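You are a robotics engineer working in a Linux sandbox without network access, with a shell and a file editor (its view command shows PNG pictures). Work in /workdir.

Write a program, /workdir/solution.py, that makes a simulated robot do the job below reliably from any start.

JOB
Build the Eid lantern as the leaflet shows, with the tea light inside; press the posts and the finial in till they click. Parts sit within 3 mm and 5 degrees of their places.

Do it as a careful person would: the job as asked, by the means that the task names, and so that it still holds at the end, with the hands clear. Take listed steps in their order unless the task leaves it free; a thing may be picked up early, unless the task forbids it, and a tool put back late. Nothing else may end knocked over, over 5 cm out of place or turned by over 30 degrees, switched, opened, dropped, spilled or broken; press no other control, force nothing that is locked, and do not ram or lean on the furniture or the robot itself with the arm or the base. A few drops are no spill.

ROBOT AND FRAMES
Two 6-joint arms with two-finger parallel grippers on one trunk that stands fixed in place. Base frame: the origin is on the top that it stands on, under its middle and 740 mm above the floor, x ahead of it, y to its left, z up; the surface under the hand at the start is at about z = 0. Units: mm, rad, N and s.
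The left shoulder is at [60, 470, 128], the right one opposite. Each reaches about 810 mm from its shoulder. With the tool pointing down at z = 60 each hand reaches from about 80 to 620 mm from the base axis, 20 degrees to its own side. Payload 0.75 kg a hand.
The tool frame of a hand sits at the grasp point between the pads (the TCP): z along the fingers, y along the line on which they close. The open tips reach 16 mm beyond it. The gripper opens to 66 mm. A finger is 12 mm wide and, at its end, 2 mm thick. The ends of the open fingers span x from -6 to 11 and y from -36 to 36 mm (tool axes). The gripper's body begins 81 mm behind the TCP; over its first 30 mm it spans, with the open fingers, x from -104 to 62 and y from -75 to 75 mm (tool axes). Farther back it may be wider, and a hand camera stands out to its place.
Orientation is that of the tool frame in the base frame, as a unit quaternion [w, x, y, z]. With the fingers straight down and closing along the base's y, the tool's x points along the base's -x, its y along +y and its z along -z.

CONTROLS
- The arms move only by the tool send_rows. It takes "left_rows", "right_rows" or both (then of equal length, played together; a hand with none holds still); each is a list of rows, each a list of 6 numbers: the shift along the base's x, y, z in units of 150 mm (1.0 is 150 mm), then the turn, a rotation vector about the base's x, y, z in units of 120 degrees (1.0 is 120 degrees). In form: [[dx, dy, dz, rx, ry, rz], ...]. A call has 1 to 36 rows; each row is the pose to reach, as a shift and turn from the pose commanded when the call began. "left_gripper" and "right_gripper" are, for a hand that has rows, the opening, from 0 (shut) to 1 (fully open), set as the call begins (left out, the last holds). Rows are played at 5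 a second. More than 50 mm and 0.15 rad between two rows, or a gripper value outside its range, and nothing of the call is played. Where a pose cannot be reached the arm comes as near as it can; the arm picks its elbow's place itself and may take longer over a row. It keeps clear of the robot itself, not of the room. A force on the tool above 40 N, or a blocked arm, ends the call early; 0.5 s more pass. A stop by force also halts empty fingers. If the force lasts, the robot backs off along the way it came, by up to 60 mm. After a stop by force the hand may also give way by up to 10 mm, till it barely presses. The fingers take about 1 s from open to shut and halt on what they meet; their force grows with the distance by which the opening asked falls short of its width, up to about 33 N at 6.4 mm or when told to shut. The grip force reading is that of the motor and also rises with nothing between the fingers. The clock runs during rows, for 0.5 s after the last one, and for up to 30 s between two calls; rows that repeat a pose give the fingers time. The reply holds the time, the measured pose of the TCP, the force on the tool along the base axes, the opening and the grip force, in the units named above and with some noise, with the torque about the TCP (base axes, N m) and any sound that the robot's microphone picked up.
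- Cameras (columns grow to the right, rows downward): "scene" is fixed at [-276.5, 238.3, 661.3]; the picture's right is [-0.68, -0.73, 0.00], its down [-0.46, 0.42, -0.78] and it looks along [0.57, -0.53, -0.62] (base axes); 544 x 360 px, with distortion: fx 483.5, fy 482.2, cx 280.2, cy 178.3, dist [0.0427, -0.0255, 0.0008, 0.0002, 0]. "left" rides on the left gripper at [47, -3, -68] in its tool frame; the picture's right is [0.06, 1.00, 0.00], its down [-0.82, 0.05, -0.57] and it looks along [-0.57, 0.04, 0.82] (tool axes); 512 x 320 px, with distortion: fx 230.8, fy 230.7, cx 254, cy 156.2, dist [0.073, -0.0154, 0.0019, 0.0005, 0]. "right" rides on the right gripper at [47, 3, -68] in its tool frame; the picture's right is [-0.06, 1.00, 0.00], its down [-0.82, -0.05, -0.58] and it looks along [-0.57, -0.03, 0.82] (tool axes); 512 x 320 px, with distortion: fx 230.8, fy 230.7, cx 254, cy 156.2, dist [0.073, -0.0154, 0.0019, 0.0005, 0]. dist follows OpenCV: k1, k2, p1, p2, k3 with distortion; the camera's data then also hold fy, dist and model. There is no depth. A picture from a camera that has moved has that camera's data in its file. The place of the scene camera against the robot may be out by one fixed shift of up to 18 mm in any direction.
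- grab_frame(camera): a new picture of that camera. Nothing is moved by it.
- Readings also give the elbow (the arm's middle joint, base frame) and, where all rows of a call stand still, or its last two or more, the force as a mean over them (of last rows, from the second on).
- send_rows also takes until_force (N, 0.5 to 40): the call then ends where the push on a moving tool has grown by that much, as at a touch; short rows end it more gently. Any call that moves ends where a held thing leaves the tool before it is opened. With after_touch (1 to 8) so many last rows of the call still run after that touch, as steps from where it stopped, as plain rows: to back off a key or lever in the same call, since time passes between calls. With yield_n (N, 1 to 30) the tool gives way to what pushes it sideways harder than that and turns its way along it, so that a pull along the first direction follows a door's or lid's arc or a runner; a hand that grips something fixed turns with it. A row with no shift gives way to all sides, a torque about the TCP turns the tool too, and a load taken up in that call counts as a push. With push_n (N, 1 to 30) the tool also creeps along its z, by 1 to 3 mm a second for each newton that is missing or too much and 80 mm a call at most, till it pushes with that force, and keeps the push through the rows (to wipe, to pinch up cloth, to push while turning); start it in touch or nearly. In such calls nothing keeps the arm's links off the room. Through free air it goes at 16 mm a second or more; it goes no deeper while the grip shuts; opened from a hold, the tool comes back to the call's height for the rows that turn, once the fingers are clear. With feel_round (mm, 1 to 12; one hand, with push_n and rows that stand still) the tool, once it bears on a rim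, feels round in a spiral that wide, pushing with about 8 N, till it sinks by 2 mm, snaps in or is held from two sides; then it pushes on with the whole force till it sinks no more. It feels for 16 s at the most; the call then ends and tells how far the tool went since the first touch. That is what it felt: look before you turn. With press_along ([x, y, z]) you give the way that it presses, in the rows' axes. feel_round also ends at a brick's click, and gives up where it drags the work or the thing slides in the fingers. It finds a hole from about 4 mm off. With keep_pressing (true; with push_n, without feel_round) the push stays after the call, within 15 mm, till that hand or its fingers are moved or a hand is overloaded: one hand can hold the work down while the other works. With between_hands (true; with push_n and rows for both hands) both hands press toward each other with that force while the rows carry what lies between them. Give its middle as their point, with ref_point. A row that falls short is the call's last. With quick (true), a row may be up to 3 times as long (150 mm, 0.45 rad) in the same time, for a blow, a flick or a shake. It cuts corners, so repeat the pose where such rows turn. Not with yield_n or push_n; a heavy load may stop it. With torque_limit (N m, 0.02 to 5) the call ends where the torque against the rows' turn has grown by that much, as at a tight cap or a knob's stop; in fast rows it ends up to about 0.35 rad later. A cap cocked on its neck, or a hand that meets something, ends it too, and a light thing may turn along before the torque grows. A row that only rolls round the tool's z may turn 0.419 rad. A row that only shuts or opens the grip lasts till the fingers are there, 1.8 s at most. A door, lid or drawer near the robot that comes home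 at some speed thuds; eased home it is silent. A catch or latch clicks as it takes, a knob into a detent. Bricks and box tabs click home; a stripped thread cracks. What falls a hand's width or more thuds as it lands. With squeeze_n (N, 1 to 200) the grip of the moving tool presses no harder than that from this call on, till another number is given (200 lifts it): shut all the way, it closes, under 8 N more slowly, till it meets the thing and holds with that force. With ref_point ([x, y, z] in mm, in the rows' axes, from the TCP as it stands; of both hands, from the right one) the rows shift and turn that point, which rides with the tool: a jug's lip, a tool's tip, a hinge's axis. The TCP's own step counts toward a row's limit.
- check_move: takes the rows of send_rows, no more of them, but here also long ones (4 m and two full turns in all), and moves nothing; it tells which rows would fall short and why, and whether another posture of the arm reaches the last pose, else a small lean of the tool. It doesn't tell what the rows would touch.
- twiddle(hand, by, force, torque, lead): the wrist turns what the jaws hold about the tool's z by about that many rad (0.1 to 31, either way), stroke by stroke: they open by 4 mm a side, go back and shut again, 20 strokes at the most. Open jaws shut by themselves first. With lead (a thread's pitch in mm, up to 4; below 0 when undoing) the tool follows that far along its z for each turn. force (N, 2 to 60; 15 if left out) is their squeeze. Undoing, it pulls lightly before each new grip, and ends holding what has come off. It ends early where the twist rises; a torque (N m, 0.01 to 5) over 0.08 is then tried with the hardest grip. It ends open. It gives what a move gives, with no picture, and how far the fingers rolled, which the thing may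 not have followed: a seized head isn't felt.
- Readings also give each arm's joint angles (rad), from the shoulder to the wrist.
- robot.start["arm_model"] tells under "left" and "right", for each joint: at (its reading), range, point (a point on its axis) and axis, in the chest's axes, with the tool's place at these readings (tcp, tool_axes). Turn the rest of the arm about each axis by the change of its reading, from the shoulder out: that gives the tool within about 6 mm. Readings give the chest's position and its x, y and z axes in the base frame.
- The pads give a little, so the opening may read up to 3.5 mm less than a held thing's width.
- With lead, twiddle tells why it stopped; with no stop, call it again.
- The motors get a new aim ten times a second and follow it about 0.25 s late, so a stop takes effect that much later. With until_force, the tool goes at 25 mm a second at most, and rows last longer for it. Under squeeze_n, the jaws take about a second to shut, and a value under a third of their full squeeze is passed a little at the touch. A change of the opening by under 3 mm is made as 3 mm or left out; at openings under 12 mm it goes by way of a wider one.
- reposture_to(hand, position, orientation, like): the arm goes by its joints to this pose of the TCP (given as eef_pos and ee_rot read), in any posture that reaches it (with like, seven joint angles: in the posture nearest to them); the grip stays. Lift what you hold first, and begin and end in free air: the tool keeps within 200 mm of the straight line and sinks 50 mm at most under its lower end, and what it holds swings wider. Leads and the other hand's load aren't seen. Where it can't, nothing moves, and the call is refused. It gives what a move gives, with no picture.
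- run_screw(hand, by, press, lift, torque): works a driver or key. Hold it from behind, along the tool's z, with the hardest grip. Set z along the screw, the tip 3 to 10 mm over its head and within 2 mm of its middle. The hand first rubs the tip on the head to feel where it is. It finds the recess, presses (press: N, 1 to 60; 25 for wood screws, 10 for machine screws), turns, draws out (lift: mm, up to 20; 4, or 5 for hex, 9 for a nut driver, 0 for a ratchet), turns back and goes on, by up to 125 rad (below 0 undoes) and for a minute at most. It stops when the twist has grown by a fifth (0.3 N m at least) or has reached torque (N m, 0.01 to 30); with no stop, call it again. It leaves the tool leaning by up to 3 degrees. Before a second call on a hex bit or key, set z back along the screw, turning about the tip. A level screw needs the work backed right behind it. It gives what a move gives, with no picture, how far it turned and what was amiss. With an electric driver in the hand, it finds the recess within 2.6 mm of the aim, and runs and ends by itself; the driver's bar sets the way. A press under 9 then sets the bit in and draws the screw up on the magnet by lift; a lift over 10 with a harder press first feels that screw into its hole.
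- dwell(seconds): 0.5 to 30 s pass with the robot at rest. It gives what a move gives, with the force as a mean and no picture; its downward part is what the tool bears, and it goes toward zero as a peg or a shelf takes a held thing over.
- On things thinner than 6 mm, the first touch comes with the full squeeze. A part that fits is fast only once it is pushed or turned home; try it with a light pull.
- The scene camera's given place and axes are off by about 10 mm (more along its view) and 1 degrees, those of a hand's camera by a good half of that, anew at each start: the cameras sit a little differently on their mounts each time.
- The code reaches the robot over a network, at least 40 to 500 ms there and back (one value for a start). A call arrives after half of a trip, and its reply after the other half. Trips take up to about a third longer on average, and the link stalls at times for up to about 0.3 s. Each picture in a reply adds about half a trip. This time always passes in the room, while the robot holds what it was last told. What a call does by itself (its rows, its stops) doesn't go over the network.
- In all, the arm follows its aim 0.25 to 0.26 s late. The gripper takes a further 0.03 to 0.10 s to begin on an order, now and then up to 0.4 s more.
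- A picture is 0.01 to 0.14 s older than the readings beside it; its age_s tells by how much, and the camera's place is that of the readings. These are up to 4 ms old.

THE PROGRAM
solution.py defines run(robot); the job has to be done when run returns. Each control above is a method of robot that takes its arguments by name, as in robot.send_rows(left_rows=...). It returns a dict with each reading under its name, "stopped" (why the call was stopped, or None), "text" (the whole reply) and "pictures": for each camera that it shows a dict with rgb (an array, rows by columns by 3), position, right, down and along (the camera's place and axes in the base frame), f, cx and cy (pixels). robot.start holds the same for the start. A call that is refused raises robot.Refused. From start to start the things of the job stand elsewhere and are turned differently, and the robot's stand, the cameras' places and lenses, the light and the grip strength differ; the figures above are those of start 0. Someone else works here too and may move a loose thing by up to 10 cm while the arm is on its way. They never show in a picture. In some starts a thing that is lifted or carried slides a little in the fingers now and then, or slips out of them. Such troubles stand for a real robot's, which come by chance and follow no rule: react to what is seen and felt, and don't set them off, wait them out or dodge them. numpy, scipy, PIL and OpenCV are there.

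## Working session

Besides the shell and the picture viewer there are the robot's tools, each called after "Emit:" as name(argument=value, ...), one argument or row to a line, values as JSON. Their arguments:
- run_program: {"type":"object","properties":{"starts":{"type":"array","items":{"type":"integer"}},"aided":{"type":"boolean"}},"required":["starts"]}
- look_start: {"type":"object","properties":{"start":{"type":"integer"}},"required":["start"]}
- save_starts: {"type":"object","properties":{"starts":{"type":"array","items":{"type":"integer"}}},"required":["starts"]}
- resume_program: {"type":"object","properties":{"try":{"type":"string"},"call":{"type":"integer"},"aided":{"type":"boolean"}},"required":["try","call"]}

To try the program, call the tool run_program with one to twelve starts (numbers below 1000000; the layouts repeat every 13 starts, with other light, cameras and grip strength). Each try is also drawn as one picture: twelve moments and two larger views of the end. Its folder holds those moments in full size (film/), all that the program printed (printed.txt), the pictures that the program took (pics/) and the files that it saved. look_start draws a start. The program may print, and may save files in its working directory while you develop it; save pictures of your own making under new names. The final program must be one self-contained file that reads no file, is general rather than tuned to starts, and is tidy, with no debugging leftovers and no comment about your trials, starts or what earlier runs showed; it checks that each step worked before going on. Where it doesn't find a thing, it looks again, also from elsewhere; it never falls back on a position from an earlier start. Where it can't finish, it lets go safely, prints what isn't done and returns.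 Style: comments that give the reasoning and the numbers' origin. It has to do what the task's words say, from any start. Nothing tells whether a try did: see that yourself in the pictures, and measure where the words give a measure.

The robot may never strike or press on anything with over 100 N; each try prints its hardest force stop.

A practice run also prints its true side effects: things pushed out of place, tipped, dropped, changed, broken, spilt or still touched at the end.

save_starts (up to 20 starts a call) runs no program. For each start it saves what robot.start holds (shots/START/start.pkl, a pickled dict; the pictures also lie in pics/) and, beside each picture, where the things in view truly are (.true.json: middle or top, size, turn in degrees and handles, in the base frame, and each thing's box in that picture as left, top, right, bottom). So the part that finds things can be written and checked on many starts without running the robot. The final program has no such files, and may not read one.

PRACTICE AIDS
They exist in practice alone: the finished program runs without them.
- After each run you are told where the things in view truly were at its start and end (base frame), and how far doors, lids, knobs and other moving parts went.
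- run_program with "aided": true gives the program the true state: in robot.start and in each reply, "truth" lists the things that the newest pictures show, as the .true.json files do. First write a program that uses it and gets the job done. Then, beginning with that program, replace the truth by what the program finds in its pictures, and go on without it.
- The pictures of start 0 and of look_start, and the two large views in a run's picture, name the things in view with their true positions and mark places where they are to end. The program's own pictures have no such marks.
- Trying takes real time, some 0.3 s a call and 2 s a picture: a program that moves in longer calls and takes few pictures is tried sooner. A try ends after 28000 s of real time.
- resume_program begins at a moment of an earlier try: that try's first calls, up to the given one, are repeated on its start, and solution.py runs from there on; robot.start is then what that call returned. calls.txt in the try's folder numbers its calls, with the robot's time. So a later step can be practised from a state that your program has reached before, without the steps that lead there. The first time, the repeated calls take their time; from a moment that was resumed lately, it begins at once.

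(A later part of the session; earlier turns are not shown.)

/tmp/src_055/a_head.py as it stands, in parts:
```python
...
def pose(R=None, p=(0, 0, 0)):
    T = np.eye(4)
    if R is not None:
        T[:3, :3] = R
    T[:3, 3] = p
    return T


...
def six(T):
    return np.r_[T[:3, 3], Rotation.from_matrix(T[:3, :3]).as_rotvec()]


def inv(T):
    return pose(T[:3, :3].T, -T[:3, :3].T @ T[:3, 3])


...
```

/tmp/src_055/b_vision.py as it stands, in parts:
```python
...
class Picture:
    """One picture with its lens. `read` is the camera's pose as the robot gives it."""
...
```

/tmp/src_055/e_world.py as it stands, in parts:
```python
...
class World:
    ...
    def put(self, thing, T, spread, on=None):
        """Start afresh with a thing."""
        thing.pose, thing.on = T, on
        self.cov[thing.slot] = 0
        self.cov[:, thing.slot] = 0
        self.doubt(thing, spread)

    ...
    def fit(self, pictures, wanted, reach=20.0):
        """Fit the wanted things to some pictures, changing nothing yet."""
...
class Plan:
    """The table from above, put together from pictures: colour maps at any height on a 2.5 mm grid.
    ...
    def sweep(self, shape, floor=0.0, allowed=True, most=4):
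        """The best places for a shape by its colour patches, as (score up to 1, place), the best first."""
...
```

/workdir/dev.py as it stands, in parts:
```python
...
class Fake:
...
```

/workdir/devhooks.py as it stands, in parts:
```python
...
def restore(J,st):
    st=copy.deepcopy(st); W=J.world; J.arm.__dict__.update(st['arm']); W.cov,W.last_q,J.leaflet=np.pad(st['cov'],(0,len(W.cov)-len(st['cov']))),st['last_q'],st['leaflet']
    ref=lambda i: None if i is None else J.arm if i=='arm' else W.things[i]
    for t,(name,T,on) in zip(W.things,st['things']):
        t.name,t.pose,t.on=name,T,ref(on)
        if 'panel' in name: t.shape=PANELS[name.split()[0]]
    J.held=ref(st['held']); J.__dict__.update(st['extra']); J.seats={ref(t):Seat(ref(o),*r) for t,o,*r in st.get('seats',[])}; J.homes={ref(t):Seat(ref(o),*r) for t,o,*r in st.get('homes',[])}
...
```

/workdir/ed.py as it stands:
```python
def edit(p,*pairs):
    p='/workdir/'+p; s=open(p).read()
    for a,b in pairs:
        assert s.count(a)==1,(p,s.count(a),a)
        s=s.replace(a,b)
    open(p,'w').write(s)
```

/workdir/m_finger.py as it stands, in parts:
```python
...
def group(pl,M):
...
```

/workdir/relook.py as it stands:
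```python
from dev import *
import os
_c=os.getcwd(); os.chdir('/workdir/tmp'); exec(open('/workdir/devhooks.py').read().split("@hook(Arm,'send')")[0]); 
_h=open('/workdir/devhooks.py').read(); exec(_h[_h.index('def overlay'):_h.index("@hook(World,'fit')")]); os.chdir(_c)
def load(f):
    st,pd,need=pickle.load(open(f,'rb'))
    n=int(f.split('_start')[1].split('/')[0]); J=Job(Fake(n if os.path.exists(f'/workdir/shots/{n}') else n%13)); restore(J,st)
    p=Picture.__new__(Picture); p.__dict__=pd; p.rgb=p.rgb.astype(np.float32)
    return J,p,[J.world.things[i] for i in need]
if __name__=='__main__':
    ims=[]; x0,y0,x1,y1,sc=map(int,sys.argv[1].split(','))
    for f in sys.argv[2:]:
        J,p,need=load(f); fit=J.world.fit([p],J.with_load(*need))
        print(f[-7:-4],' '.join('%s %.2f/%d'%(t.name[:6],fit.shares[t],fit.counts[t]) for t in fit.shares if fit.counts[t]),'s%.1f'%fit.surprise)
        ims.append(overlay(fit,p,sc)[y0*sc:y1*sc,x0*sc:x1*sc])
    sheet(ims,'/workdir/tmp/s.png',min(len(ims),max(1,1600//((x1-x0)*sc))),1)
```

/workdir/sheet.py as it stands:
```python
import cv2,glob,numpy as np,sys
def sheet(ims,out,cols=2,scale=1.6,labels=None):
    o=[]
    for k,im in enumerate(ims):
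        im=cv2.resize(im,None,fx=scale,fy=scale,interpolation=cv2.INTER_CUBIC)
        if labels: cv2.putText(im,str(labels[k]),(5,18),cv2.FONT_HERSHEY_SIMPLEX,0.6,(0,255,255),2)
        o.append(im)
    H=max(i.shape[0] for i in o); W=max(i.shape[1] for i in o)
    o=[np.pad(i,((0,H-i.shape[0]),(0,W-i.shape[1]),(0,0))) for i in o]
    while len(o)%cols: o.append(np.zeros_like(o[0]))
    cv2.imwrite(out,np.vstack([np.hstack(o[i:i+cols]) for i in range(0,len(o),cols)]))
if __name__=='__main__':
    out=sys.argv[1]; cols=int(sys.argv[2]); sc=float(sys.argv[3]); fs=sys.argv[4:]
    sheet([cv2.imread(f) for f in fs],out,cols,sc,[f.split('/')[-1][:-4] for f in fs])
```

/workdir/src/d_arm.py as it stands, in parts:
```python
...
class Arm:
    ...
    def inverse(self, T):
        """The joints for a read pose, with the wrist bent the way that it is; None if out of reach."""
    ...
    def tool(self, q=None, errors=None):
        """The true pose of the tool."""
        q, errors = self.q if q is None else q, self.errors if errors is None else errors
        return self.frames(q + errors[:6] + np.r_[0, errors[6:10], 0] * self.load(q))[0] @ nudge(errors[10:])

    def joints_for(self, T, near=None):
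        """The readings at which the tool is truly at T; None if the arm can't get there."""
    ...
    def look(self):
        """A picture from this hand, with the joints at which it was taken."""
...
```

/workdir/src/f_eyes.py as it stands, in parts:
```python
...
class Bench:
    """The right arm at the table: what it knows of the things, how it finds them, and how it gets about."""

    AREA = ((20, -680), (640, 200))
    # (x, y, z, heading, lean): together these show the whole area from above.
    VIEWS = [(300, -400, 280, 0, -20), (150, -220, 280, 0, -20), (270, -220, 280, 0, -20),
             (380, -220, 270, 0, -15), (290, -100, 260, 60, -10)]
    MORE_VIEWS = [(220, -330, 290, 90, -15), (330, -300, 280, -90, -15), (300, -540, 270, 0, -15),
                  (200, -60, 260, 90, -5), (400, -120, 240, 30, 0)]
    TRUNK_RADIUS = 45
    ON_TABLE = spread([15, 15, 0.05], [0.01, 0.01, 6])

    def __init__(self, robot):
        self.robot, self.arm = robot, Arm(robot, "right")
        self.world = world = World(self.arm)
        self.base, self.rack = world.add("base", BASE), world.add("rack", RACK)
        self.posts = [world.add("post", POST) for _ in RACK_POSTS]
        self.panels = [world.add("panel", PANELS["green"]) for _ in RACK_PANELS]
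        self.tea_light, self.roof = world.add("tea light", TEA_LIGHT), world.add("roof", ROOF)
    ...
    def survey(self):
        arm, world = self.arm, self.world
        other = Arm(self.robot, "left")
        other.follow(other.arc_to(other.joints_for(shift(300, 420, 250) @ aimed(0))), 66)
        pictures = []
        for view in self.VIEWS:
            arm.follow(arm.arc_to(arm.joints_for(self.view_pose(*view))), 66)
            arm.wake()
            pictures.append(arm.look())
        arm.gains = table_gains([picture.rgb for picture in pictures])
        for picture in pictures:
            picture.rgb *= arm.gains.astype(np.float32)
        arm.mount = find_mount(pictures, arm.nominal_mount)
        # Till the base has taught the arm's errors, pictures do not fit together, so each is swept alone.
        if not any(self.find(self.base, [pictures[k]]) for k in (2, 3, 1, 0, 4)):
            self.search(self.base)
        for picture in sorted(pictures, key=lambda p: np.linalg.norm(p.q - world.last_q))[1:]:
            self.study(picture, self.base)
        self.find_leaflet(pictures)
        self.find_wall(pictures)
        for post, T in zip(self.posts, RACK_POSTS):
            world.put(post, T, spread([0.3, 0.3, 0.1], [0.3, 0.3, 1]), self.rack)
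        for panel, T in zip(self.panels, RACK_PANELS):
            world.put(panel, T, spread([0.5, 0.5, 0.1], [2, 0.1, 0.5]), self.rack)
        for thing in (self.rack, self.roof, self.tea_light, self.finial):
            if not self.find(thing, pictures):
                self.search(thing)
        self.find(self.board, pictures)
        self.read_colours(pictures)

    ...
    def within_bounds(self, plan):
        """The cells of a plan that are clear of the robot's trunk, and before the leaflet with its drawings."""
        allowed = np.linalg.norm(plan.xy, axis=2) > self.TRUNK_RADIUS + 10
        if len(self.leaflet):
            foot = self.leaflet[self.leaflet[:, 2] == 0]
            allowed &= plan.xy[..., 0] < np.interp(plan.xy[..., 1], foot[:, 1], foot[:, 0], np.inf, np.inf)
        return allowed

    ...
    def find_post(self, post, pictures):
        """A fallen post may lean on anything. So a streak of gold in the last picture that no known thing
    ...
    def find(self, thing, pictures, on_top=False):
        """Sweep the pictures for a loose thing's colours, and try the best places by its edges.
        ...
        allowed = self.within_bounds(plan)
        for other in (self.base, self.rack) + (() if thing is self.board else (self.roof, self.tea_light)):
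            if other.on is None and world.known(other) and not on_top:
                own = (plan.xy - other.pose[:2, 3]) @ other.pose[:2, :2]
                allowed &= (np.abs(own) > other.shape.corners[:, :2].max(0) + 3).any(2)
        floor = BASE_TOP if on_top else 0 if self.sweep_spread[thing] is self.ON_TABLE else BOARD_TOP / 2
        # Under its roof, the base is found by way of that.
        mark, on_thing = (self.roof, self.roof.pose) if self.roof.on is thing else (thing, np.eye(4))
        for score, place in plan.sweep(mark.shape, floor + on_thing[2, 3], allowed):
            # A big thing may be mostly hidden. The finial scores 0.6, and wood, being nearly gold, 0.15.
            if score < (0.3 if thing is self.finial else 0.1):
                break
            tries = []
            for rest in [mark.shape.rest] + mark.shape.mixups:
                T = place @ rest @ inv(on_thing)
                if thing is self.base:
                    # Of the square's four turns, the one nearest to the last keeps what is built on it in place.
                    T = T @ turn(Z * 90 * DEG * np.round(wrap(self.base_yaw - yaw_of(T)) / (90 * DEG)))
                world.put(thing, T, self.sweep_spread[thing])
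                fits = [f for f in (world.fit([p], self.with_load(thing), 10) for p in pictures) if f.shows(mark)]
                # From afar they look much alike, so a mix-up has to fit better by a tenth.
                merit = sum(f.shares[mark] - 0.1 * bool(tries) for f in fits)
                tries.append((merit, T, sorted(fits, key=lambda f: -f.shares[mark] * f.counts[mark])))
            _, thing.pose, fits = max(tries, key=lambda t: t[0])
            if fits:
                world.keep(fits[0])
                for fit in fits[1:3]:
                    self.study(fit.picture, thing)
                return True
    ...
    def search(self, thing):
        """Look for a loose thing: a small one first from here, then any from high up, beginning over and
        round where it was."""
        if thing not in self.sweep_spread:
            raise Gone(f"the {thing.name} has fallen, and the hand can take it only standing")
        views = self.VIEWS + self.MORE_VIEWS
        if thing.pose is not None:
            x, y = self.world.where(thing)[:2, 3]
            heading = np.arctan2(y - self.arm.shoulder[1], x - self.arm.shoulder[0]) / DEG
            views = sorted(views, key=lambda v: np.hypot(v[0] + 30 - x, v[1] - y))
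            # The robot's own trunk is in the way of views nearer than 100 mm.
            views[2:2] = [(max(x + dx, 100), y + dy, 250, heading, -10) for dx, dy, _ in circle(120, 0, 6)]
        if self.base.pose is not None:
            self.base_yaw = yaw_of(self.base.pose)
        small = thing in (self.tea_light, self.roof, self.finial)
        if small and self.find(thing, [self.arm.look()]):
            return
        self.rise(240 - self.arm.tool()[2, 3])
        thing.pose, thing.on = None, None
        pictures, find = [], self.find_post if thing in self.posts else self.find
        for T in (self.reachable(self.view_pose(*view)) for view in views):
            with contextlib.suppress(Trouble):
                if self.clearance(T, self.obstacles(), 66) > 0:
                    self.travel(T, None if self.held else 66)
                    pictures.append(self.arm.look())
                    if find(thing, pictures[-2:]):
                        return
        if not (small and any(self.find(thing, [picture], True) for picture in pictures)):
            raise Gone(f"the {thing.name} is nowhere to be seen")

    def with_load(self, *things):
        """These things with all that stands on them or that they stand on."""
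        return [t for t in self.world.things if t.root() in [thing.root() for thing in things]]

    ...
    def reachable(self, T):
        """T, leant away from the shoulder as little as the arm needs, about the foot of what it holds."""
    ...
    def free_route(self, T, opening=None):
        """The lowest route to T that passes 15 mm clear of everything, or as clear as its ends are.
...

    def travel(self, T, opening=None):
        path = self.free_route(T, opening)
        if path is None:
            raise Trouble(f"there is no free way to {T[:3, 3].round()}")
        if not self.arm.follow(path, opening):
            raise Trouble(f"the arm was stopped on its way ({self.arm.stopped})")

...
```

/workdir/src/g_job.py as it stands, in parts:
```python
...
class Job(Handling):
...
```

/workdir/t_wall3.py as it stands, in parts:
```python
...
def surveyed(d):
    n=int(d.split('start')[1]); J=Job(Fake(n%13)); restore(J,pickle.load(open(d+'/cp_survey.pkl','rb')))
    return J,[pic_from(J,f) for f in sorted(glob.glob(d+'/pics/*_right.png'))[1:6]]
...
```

```bash
cd /workdir && cat > t_tl.py <<'E'
from relook import *
import glob,re,sys
def pic_from(J,f):
    d=json.load(open(f[:-4]+'.json')); d['rgb']=cv2.imread(f)[:,:,::-1]
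    p=Picture(d,J.arm.gains); p.q=J.arm.inverse(p.read@inv(J.arm.nominal_mount)); p.opening=66.; return p
def cands(J,P,floor,true):
    L=J.tea_light; L.pose=None; L.on=None
    plan=Plan(J.world,P,*J.AREA,[]); allowed=J.within_bounds(plan); out=[]
    for score,place in plan.sweep(L.shape,floor,allowed):
        if score<0.1: break
        J.world.put(L,place,J.sweep_spread[L]); fits=[J.world.fit([p],[L],10) for p in P]
        f=max(fits,key=lambda f:f.shares[L]*(f.counts[L]>=12))
        out.append((np.linalg.norm(place[:2,3]-true)<25,round(float(score),2),round(float(f.shares[L]),2),int(f.counts[L]),round(float(f.merits[L]),2),place[:2,3].round().tolist()))
    return out
if __name__=='__main__':
  for d in sorted(glob.glob('runs/05[467]_start*')):
    n=int(d.split('_start')[1]); J=Job(Fake(n%13)); restore(J,pickle.load(open(d+'/cp_survey.pkl','rb')))
    true=J.tea_light.pose[:2,3].copy()
    P=[pic_from(J,f) for f in sorted(glob.glob(d+'/pics/0*_right.png'))[1:6]]
    c=cands(J,P,4,true)
    print(n,'TRUE',[x[1:5] for x in c if x[0]],'false',[x[1:] for x in c if not x[0]],flush=True)
E
python3 t_tl.py
```

```text
67 TRUE [(0.49, 0.92, 50, 0.44)] false [(0.26, 0.31, 49, 0.09, [530.0, -92.0]), (0.23, 0.0, 0, 0.0, [592.0, -680.0]), (0.23, 0.0, 0, 0.0, [362.0, -600.0])]
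69 TRUE [(0.42, 0.85, 26, 0.35)] false [(0.29, 0.38, 24, 0.11, [520.0, -90.0]), (0.26, 0.41, 39, 0.11, [512.0, -368.0]), (0.26, 0.34, 41, 0.12, [510.0, -408.0])]
71 TRUE [(0.57, 0.84, 49, 0.47)] false [(0.25, 0.33, 49, 0.1, [495.0, -110.0]), (0.25, 0.0, 0, 0.0, [20.0, 108.0]), (0.24, 0.0, 0, 0.0, [280.0, 145.0])]
86 TRUE [(0.5, 0.92, 65, 0.51)] false [(0.25, 0.0, 0, 0.0, [228.0, 120.0]), (0.25, 0.29, 42, 0.1, [510.0, -92.0]), (0.25, 0.0, 0, 0.0, [20.0, 120.0])]
87 TRUE [(0.52, 1.0, 28, 0.53)] false [(0.31, 0.15, 54, 0.05, [252.0, -680.0]), (0.3, 0.24, 59, 0.06, [200.0, -680.0]), (0.28, 0.5, 18, 0.19, [638.0, -680.0])]
88 TRUE [(0.52, 0.97, 40, 0.44)] false [(0.26, 0.27, 49, 0.08, [478.0, 18.0]), (0.26, 0.25, 51, 0.08, [478.0, -40.0]), (0.23, 0.0, 0, 0.0, [192.0, 58.0])]
89 TRUE [(0.41, 0.97, 34, 0.45)] false [(0.27, 0.0, 0, 0.0, [638.0, 52.0]), (0.23, 0.0, 0, 0.0, [345.0, -580.0]), (0.21, 0.31, 16, 0.2, [360.0, -458.0])]
90 TRUE [(0.63, 0.81, 48, 0.53)] false [(0.3, 0.35, 49, 0.1, [482.0, -110.0]), (0.27, 0.35, 48, 0.12, [482.0, -375.0]), (0.26, 0.38, 50, 0.11, [482.0, -335.0])]
91 TRUE [(0.61, 0.76, 49, 0.49)] false [(0.28, 0.34, 35, 0.12, [472.0, -18.0]), (0.25, 0.33, 49, 0.13, [472.0, 32.0]), (0.23, 0.0, 0, 0.0, [330.0, -548.0])]
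92 TRUE [(0.38, 0.96, 26, 0.47)] false [(0.26, 0.67, 18, 0.22, [522.0, -45.0]), (0.26, 0.0, 0, 0.0, [20.0, 78.0]), (0.23, 0.0, 0, 0.0, [588.0, -680.0])]
93 TRUE [(0.54, 0.94, 32, 0.43)] false [(0.24, 0.24, 49, 0.09, [530.0, -92.0]), (0.24, 0.0, 0, 0.0, [258.0, 108.0]), (0.23, 0.5, 20, 0.2, [530.0, -415.0])]
94 TRUE [(0.48, 0.92, 53, 0.43)] false [(0.27, 0.45, 38, 0.13, [540.0, -378.0]), (0.27, 0.29, 48, 0.1, [540.0, -88.0]), (0.26, 0.32, 50, 0.1, [540.0, -38.0])]
100 TRUE [(0.53, 1.0, 13, 0.51)] false [(0.28, 0.35, 48, 0.1, [158.0, -680.0]), (0.26, 0.16, 62, 0.04, [205.0, -680.0]), (0.26, 0.19, 53, 0.05, [248.0, -680.0])]
1004 TRUE [(0.45, 0.85, 55, 0.37)] false [(0.31, 0.28, 47, 0.08, [538.0, -95.0]), (0.27, 0.44, 34, 0.14, [540.0, -378.0]), (0.26, 0.34, 47, 0.13, [540.0, -152.0])]
101 TRUE [(0.5, 1.0, 39, 0.43)] false [(0.26, 0.0, 0, 0.0, [185.0, 25.0]), (0.25, 0.14, 36, 0.04, [478.0, 10.0]), (0.23, 0.0, 0, 0.0, [300.0, -575.0])]
102 TRUE [(0.41, 0.93, 40, 0.41)] false [(0.25, 0.0, 0, 0.0, [20.0, 160.0]), (0.23, 0.29, 48, 0.07, [502.0, -168.0]), (0.23, 0.0, 0, 0.0, [405.0, -588.0])]
103 TRUE [(0.59, 0.79, 48, 0.46)] false [(0.3, 0.5, 16, 0.21, [482.0, -108.0]), (0.27, 0.17, 29, 0.05, [492.0, 18.0]), (0.24, 0.34, 29, 0.05, [502.0, -655.0])]
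104 TRUE [(0.58, 0.76, 49, 0.45)] false [(0.27, 0.3, 47, 0.1, [470.0, -22.0]), (0.25, 0.38, 40, 0.1, [470.0, 30.0]), (0.22, 0.26, 38, 0.1, [470.0, -92.0])]
105 TRUE [(0.38, 0.92, 37, 0.36)] false [(0.28, 0.58, 19, 0.12, [522.0, -45.0]), (0.26, 0.5, 16, 0.14, [525.0, -95.0]), (0.25, 0.31, 48, 0.08, [525.0, -160.0])]
95 TRUE [(0.4, 0.84, 45, 0.37)] false [(0.31, 0.47, 17, 0.11, [522.0, -82.0]), (0.25, 0.0, 0, 0.0, [22.0, -52.0]), (0.24, 0.36, 50, 0.14, [510.0, -405.0])]
96 TRUE [(0.45, 0.86, 42, 0.39)] false [(0.29, 0.24, 41, 0.08, [638.0, 85.0]), (0.27, 0.45, 29, 0.16, [470.0, -45.0]), (0.25, 0.0, 0, 0.0, [140.0, 118.0])]
97 TRUE [(0.57, 0.82, 49, 0.48)] false [(0.26, 0.0, 0, 0.0, [20.0, 88.0]), (0.24, 0.0, 0, 0.0, [252.0, 132.0]), (0.23, 0.0, 0, 0.0, [352.0, -572.0])]
98 TRUE [(0.55, 0.71, 52, 0.36)] false [(0.25, 0.33, 49, 0.14, [490.0, -425.0]), (0.24, 0.0, 0, 0.0, [142.0, 2.0]), (0.24, 0.0, 0, 0.0, [20.0, -430.0])]
99 TRUE [(0.5, 0.87, 67, 0.43)] false [(0.25, 0.0, 0, 0.0, [20.0, 80.0]), (0.24, 0.0, 0, 0.0, [20.0, -508.0]), (0.24, 0.0, 0, 0.0, [20.0, -478.0])]
106 TRUE [(0.46, 0.88, 50, 0.36)] false [(0.26, 0.27, 49, 0.06, [532.0, -92.0]), (0.25, 0.0, 0, 0.0, [260.0, 98.0]), (0.23, 0.0, 0, 0.0, [518.0, -680.0])]
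107 TRUE [(0.47, 0.84, 67, 0.32)] false [(0.26, 0.3, 47, 0.07, [542.0, -152.0]), (0.25, 0.29, 48, 0.09, [542.0, -88.0]), (0.24, 0.06, 18, 0.01, [20.0, -445.0])]
108 TRUE [(0.4, 0.81, 62, 0.39)] false [(0.28, 0.5, 14, 0.17, [522.0, -82.0]), (0.25, 0.0, 0, 0.0, [235.0, 80.0]), (0.24, 0.31, 49, 0.08, [522.0, -145.0])]
109 TRUE [(0.43, 0.85, 20, 0.47)] false [(0.32, 0.32, 31, 0.09, [595.0, 75.0]), (0.27, 0.36, 45, 0.11, [468.0, -48.0]), (0.24, 0.42, 38, 0.12, [470.0, 0.0])]
110 TRUE [(0.58, 0.86, 49, 0.44)] false [(0.24, 0.0, 0, 0.0, [255.0, 125.0]), (0.24, 0.0, 0, 0.0, [220.0, 112.0]), (0.23, 0.0, 0, 0.0, [362.0, -570.0])]
111 TRUE [(0.55, 0.78, 50, 0.38)] false [(0.26, 0.0, 0, 0.0, [638.0, 58.0]), (0.25, 0.33, 60, 0.1, [495.0, -202.0]), (0.25, 0.0, 0, 0.0, [20.0, 85.0])]
112 TRUE [(0.46, 0.94, 66, 0.51)] false [(0.26, 0.0, 0, 0.0, [215.0, 122.0]), (0.25, 0.67, 12, 0.23, [515.0, -35.0]), (0.25, 0.0, 0, 0.0, [20.0, 98.0])]
113 TRUE [(0.53, 1.0, 18, 0.52)] false [(0.4, 0.36, 36, 0.11, [165.0, -680.0]), (0.32, 0.16, 56, 0.05, [250.0, -680.0]), (0.32, 0.31, 49, 0.08, [200.0, -680.0])]
```

```bash
cd /workdir && cat > t_tl2.py <<'E'
from t_tl import *
for n,true,lo,hi in ((113,(331,-241),0,0),(109,(255,-195),0,0),(106,None,0,0),(110,None,0,0),(112,None,0,0)):
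    d='runs/057_start%d'%n; logt=open(d+'/log.txt').read()
    lo=int(re.search(r'(\d+)\s+!! SEARCH tea',logt).group(1)) if 'SEARCH tea' in logt else None
    print(n,lo,re.findall(r'!! true.*',logt)[:1])
    if lo is None: continue
    if true is None: true=eval(re.search(r'!! true (.*)',logt).group(1))[0][0][:2]
    looks=[f for f in sorted(glob.glob(d+'/look_*.pkl')) if int(f[-7:-4])<=lo]
    J,p,need=load(looks[-1]); J.held=None
    for f in sorted(glob.glob(d+'/pics/*_right.png')):
        k=int(os.path.basename(f)[:3])
        if lo<k<lo+(34 if n in(109,113) else 6):
            P=[pic_from(J,f)]
            for floor in (4,18):
                c=cands(J,P,floor,np.array(true))
                print('  ',k,floor,'TRUE',[x[1:5] for x in c if x[0]],'false',[x[1:] for x in c if not x[0] and x[2]>0.5 and x[3]>=12],flush=True)
E
python3 t_tl2.py
```

```text
113 139 ['!! true [([331.0, -241.0, 38.0], 90.0, 8)]']
   141 4 TRUE [] false [(0.6, 0.97, 119, 0.55, [240.0, -365.0])]
   141 18 TRUE [(0.22, 0.0, 30, 0.0)] false [(0.6, 0.97, 119, 0.55, [235.0, -368.0])]
   143 4 TRUE [] false [(0.6, 0.97, 149, 0.53, [242.0, -365.0])]
   143 18 TRUE [] false [(0.59, 0.97, 149, 0.53, [232.0, -368.0])]
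   154 4 TRUE [(0.29, 0.84, 43, 0.5)] false []
   154 18 TRUE [(0.3, 0.83, 42, 0.56)] false []
   158 4 TRUE [(0.42, 0.78, 90, 0.5)] false [(0.22, 0.53, 15, 0.23, [500.0, -95.0])]
   158 18 TRUE [(0.41, 0.78, 90, 0.5)] false []
   160 4 TRUE [(0.4, 0.81, 69, 0.54)] false []
   160 18 TRUE [(0.4, 0.81, 69, 0.54)] false []
   163 4 TRUE [(0.42, 0.78, 90, 0.49)] false []
   163 18 TRUE [(0.41, 0.78, 89, 0.49)] false []
   165 4 TRUE [(0.42, 0.78, 68, 0.5)] false []
   165 18 TRUE [(0.41, 0.74, 68, 0.5)] false []
   166 4 TRUE [(0.41, 0.74, 68, 0.51)] false [(0.26, 0.54, 26, 0.27, [520.0, -75.0])]
   166 18 TRUE [(0.41, 0.74, 68, 0.51)] false []
   169 4 TRUE [(0.52, 0.82, 40, 0.35)] false []
   169 18 TRUE [(0.52, 0.89, 47, 0.41)] false []
   172 4 TRUE [(0.48, 0.63, 38, 0.23)] false []
   172 18 TRUE [(0.49, 0.7, 50, 0.38)] false []
109 237 ['!! true [([255.0, -195.0, 36.0], -10.0, 0)]']
   245 4 TRUE [] false []
   245 18 TRUE [] false []
   253 4 TRUE [] false [(0.6, 0.98, 115, 0.48, [282.0, -322.0])]
   253 18 TRUE [] false [(0.61, 0.98, 115, 0.48, [278.0, -325.0])]
   255 4 TRUE [] false [(0.59, 0.97, 160, 0.45, [282.0, -322.0])]
   255 18 TRUE [] false [(0.61, 0.97, 160, 0.44, [278.0, -325.0])]
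   265 4 TRUE [(0.32, 0.81, 53, 0.39)] false []
   265 18 TRUE [(0.31, 0.81, 64, 0.41)] false []
   269 4 TRUE [(0.23, 1.0, 30, 0.63)] false []
   269 18 TRUE [(0.22, 1.0, 29, 0.7)] false []
106 None ['!! true [([325.0, -234.0, 40.0], -82.0, 0)]']
110 168 ['!! true [([235.0, -153.0, 18.0], 176.0, 0)]']
   170 4 TRUE [(0.23, 0.02, 45, 0.01)] false [(0.49, 0.64, 76, 0.35, [150.0, -160.0])]
   170 18 TRUE [(0.23, 0.0, 50, 0.01)] false [(0.45, 0.62, 77, 0.26, [160.0, -168.0])]
   172 4 TRUE [(0.23, 0.0, 52, 0.01)] false [(0.43, 0.65, 77, 0.34, [150.0, -160.0])]
   172 18 TRUE [(0.23, 0.02, 52, 0.01)] false [(0.42, 0.6, 75, 0.23, [162.0, -170.0])]
112 180 ['!! true [([406.0, -301.0, 13.0], 57.0, 133)]']
```

```bash
cd /workdir && sed -n 700,712p runs/057_start109/log.txt | cut -c1-200; python3 - <<'E'
from relook import *
for n in (109,113):
    J=Job(Fake(n%13)); restore(J,pickle.load(open('runs/057_start%d/cp_fail.pkl'%n,'rb')))
    print(six(J.base.pose))
E
grep -n "DROP" -A8 runs/057_start113/log.txt | cut -c1-200;grep -n "DROP" -A8 runs/057_start109/log.txt | cut -c1-200; cat pix.py; PYTHONPATH=. python3 pix.py 057_start113:154:160
```

```text
818 1765.7 travel   tool [ 299.3 -400.3  279. ] F [-1.8 -0.6 -2.1] o66.0  
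820 1769.3 travel   tool [ 299.7 -540.   270.7] F [ 2.2 -0.3  1.8] o66.0  
   found tea light [ 239.03 -180.99   18.51    0.78   -0.2    -0.  ]
   !! search ends tea light (array([ 239., -181.,   19.]), 1) true [([255.0, -195.0, 36.0], -10.0, 0)]
822 1780.5 travel   tool [ 232.1 -180.4   99.2] F [ 0.  -0.4  1.1] o55.9  
823   look tea li 0.25/24 s3.0 MISSING ['tea light', 'tea light']  -> tool [ 232.6 -180.4   99.2]
823   look tea li 0.57/23 s2.5   -> tool [ 232.4 -180.    99.8]
824 1783.5 straight tool [ 238.3 -185.2   55.6] F [0.1 0.6 1.4] o55.9  
825   look tea li 0.47/53 s1.3 MISSING ['tea light', 'tea light']  -> tool [ 238.4 -185.4   55.3]
825   look tea li 0.44/59 s0.5 MISSING ['tea light', 'tea light']  -> tool [ 238.4 -185.4   55.3]
825   !! SEARCH tea light
827 1789.1 rise     tool [ 239.1 -187.2  239.5] F [-0.9  0.7 -1.8] o55.9  
828 1792.5 travel   tool [ 270.1 -220.1  279.4] F [-2.  -1.2 -1.9] o66.0  
[ 256.44 -144.39   -0.02   -0.      0.     -0.01]
[ 358.67 -219.21    0.03   -0.      0.      0.1 ]
133:   !! DROP tea light 13 18 held [ -0.15   2.09 133.36] [ 3.31 -3.09  0.28]
134-   !! true [([331.0, -241.0, 38.0], 90.0, 8)]
135-130  203.8 grip     held [ -0.59   1.88 133.03] [ 3.19 -3.09  0.27] F [1.5 1.7 0. ] o0.0  
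136-131  205.5 rise     tool [ 361.4 -218.2  195.8] F [ 0.2 -0.1 -1.3] o0.0  
137-132  208.1 travel   tool [ 361.9 -217.6   79.3] F [-0.5  0.2  0.5] o0.0  
138-133   look base 0.90/142 post 0.69/89 post 0.88/201 s1.4 MISSING ['tea light']  -> tool [ 362.2 -217.4   78.7]
139-133   look base 0.90/144 post 0.70/89 post 0.88/201 s0.5 MISSING ['tea light']  -> tool [ 362.1 -217.4   78.6]
140-134  211.5 travel   tool [ 361.4 -216.7  119.4] F [ 0.1 -0.5 -1.6] o0.0  
141-135   look base 1.00/109 post 0.86/174 post 0.81/200 s1.6 MISSING ['tea light']  -> tool [ 361.2 -216.9  119.5]
231:   !! DROP tea light 14 21 held [  5.63 -25.18 134.9 ] [ 2.57 -2.01 -7.59]
232-   !! true [([255.0, -195.0, 36.0], -10.0, 0)]
233-228  431.0 grip     held [  5.33 -25.91 134.72] [ 2.66 -1.93 -7.59] F [1.4 2.  0.2] o0.0  
234-229  433.2 rise     tool [ 265.9 -169.4  194.4] F [-0.7  0.2 -1.4] o0.0  
235-230  435.4 travel   tool [ 262.7 -141.6   80.6] F [1.  0.3 1.5] o0.0  
236-231   look base 0.97/119 post 0.00/7 post 0.90/276 post 0.92/134 s2.9 MISSING ['tea light']  -> tool [ 262.7 -141.8   80.4]
237-231   look base 0.97/120 post 0.12/8 post 0.91/276 post 0.92/134 s2.3 MISSING ['tea light']  -> tool [ 262.7 -141.8   80.4]
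238-232  439.2 travel   tool [ 261.5 -141.6  119.9] F [1.6 0.2 0.2] o0.0  
239-233   look base 0.99/94 post 0.96/215 post 0.94/135 s2.1 MISSING ['tea light']  -> tool [ 261.7 -141.9  120. ]
import glob,cv2,sys
from sheet import sheet
def pics(d):
    calls=[int(l.split()[0]) for l in open(d+'/calls.txt') if 'grab_frame' in l]
    P=sorted(glob.glob(d+'/pics/*_right.png'))[1:]
    return dict(zip(calls[-len(P):],P))
if __name__=='__main__':
    ims=[];lab=[]
    for a in sys.argv[1:]:
        r,lo,hi=a.split(':'); m=pics('runs/'+r)
        for c in m:
            if int(lo)<=c<=int(hi): ims.append(cv2.resize(cv2.imread(m[c]),None,fx=1.25,fy=1.25)); lab.append(c)
    sheet(ims,'/tmp/a.png',3,1,lab)Traceback (most recent call last):
  File "/workdir/pix.py", line 1, in <module>
    import glob,cv2,sys
ModuleNotFoundError: No module named 'cv2'
```

```bash
cd /workdir && python3 pix.py 057_start113:143:147 057_start109:823:825 && echo ok
```

```text
ok
```

View /tmp/a.png

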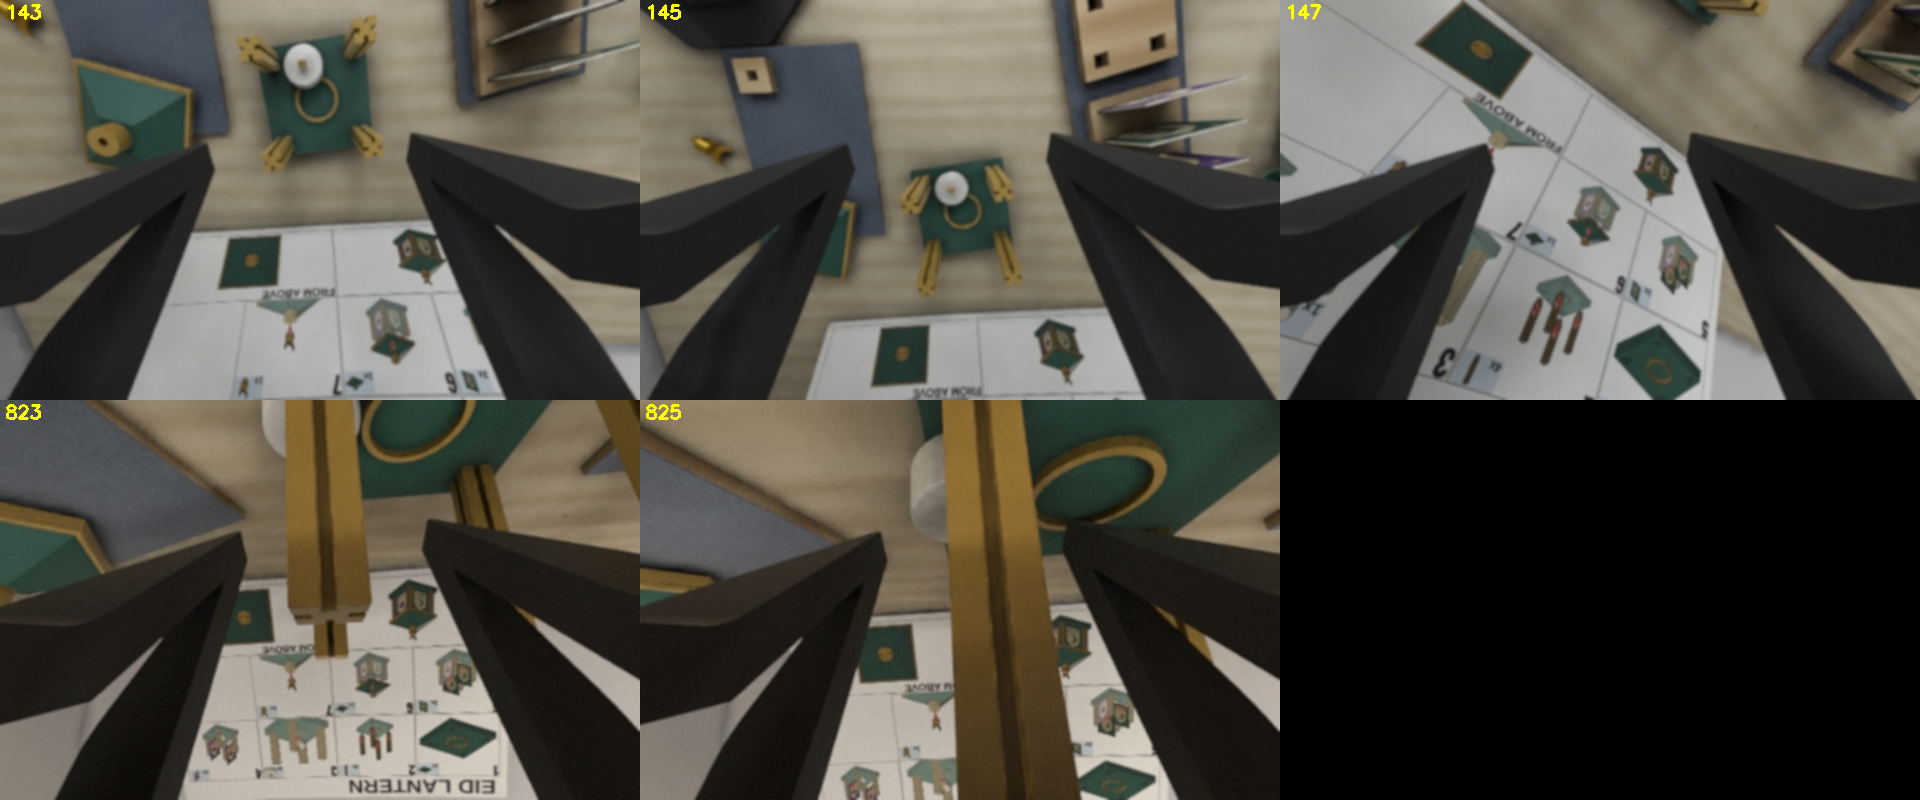

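```bash
cd /workdir && cat > /tmp/e1.py <<'E'
import sys; sys.path.insert(0,'/workdir')
from ed import edit
edit('src/f_eyes.py',
("""        for score, place in plan.sweep(mark.shape, floor + on_thing[2, 3], allowed):
""","""        # The tea light's edges have a merit of 0.3 to 0.7, and a white corner of the leaflet up to 0.25.
        least_merit = 0.28 if thing is self.tea_light else 0
        for score, place in plan.sweep(mark.shape, floor + on_thing[2, 3], allowed):
"""),
("""                fits = [f for f in (world.fit([p], self.with_load(thing), 10) for p in pictures) if f.shows(mark)]
""","""                fits = [world.fit([picture], self.with_load(thing), 10) for picture in pictures]
                fits = [fit for fit in fits if fit.shows(mark) and fit.merits[mark] > least_merit]
"""),
("""        small = thing in (self.tea_light, self.roof, self.finial)
        if small and self.find(thing, [self.arm.look()]):
            return
""","""
        def found_in(pictures):
            if thing in self.posts:
                return self.find_post(thing, pictures)
            # On top of other things only the white tea light is unmistakable; the rest is sought there last.
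            return self.find(thing, pictures) or (thing is self.tea_light and self.find(thing, pictures, True))
        if thing in (self.tea_light, self.roof, self.finial) and found_in([self.arm.look()]):
            return
"""),
("""        pictures, find = [], self.find_post if thing in self.posts else self.find
""","""        pictures = []
"""),
("""                    if find(thing, pictures[-2:]):
                        return
        if not (small and any(self.find(thing, [picture], True) for picture in pictures)):
""","""                    if found_in(pictures[-2:]):
                        return
        if not (thing in (self.roof, self.finial) and any(self.find(thing, [p], True) for p in pictures)):
"""),
("""    def travel(self, T, opening=None):
        path = self.free_route(T, opening)
        if path is None:
""","""    def travel(self, T, opening=None, detour=True):
        path = self.free_route(T, opening)
        if path is None and detour and self.arm.joints_for(T) is not None:
            # Near the wall or the leaflet the hand has no room to turn; high over the middle it has.
            self.travel(self.reachable(pose(self.arm.tool()[:3, :3], self.MIDDLE)), None, False)
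            path = self.free_route(T, opening)
        if path is None:
"""),
("""    TRUNK_RADIUS = 45
""","""    MIDDLE = (280, -380, 280)
    TRUNK_RADIUS = 45
"""))
E
python3 /tmp/e1.py && ./build.sh x_all.py x_fall.py
```

```text
2309 solution.py
```

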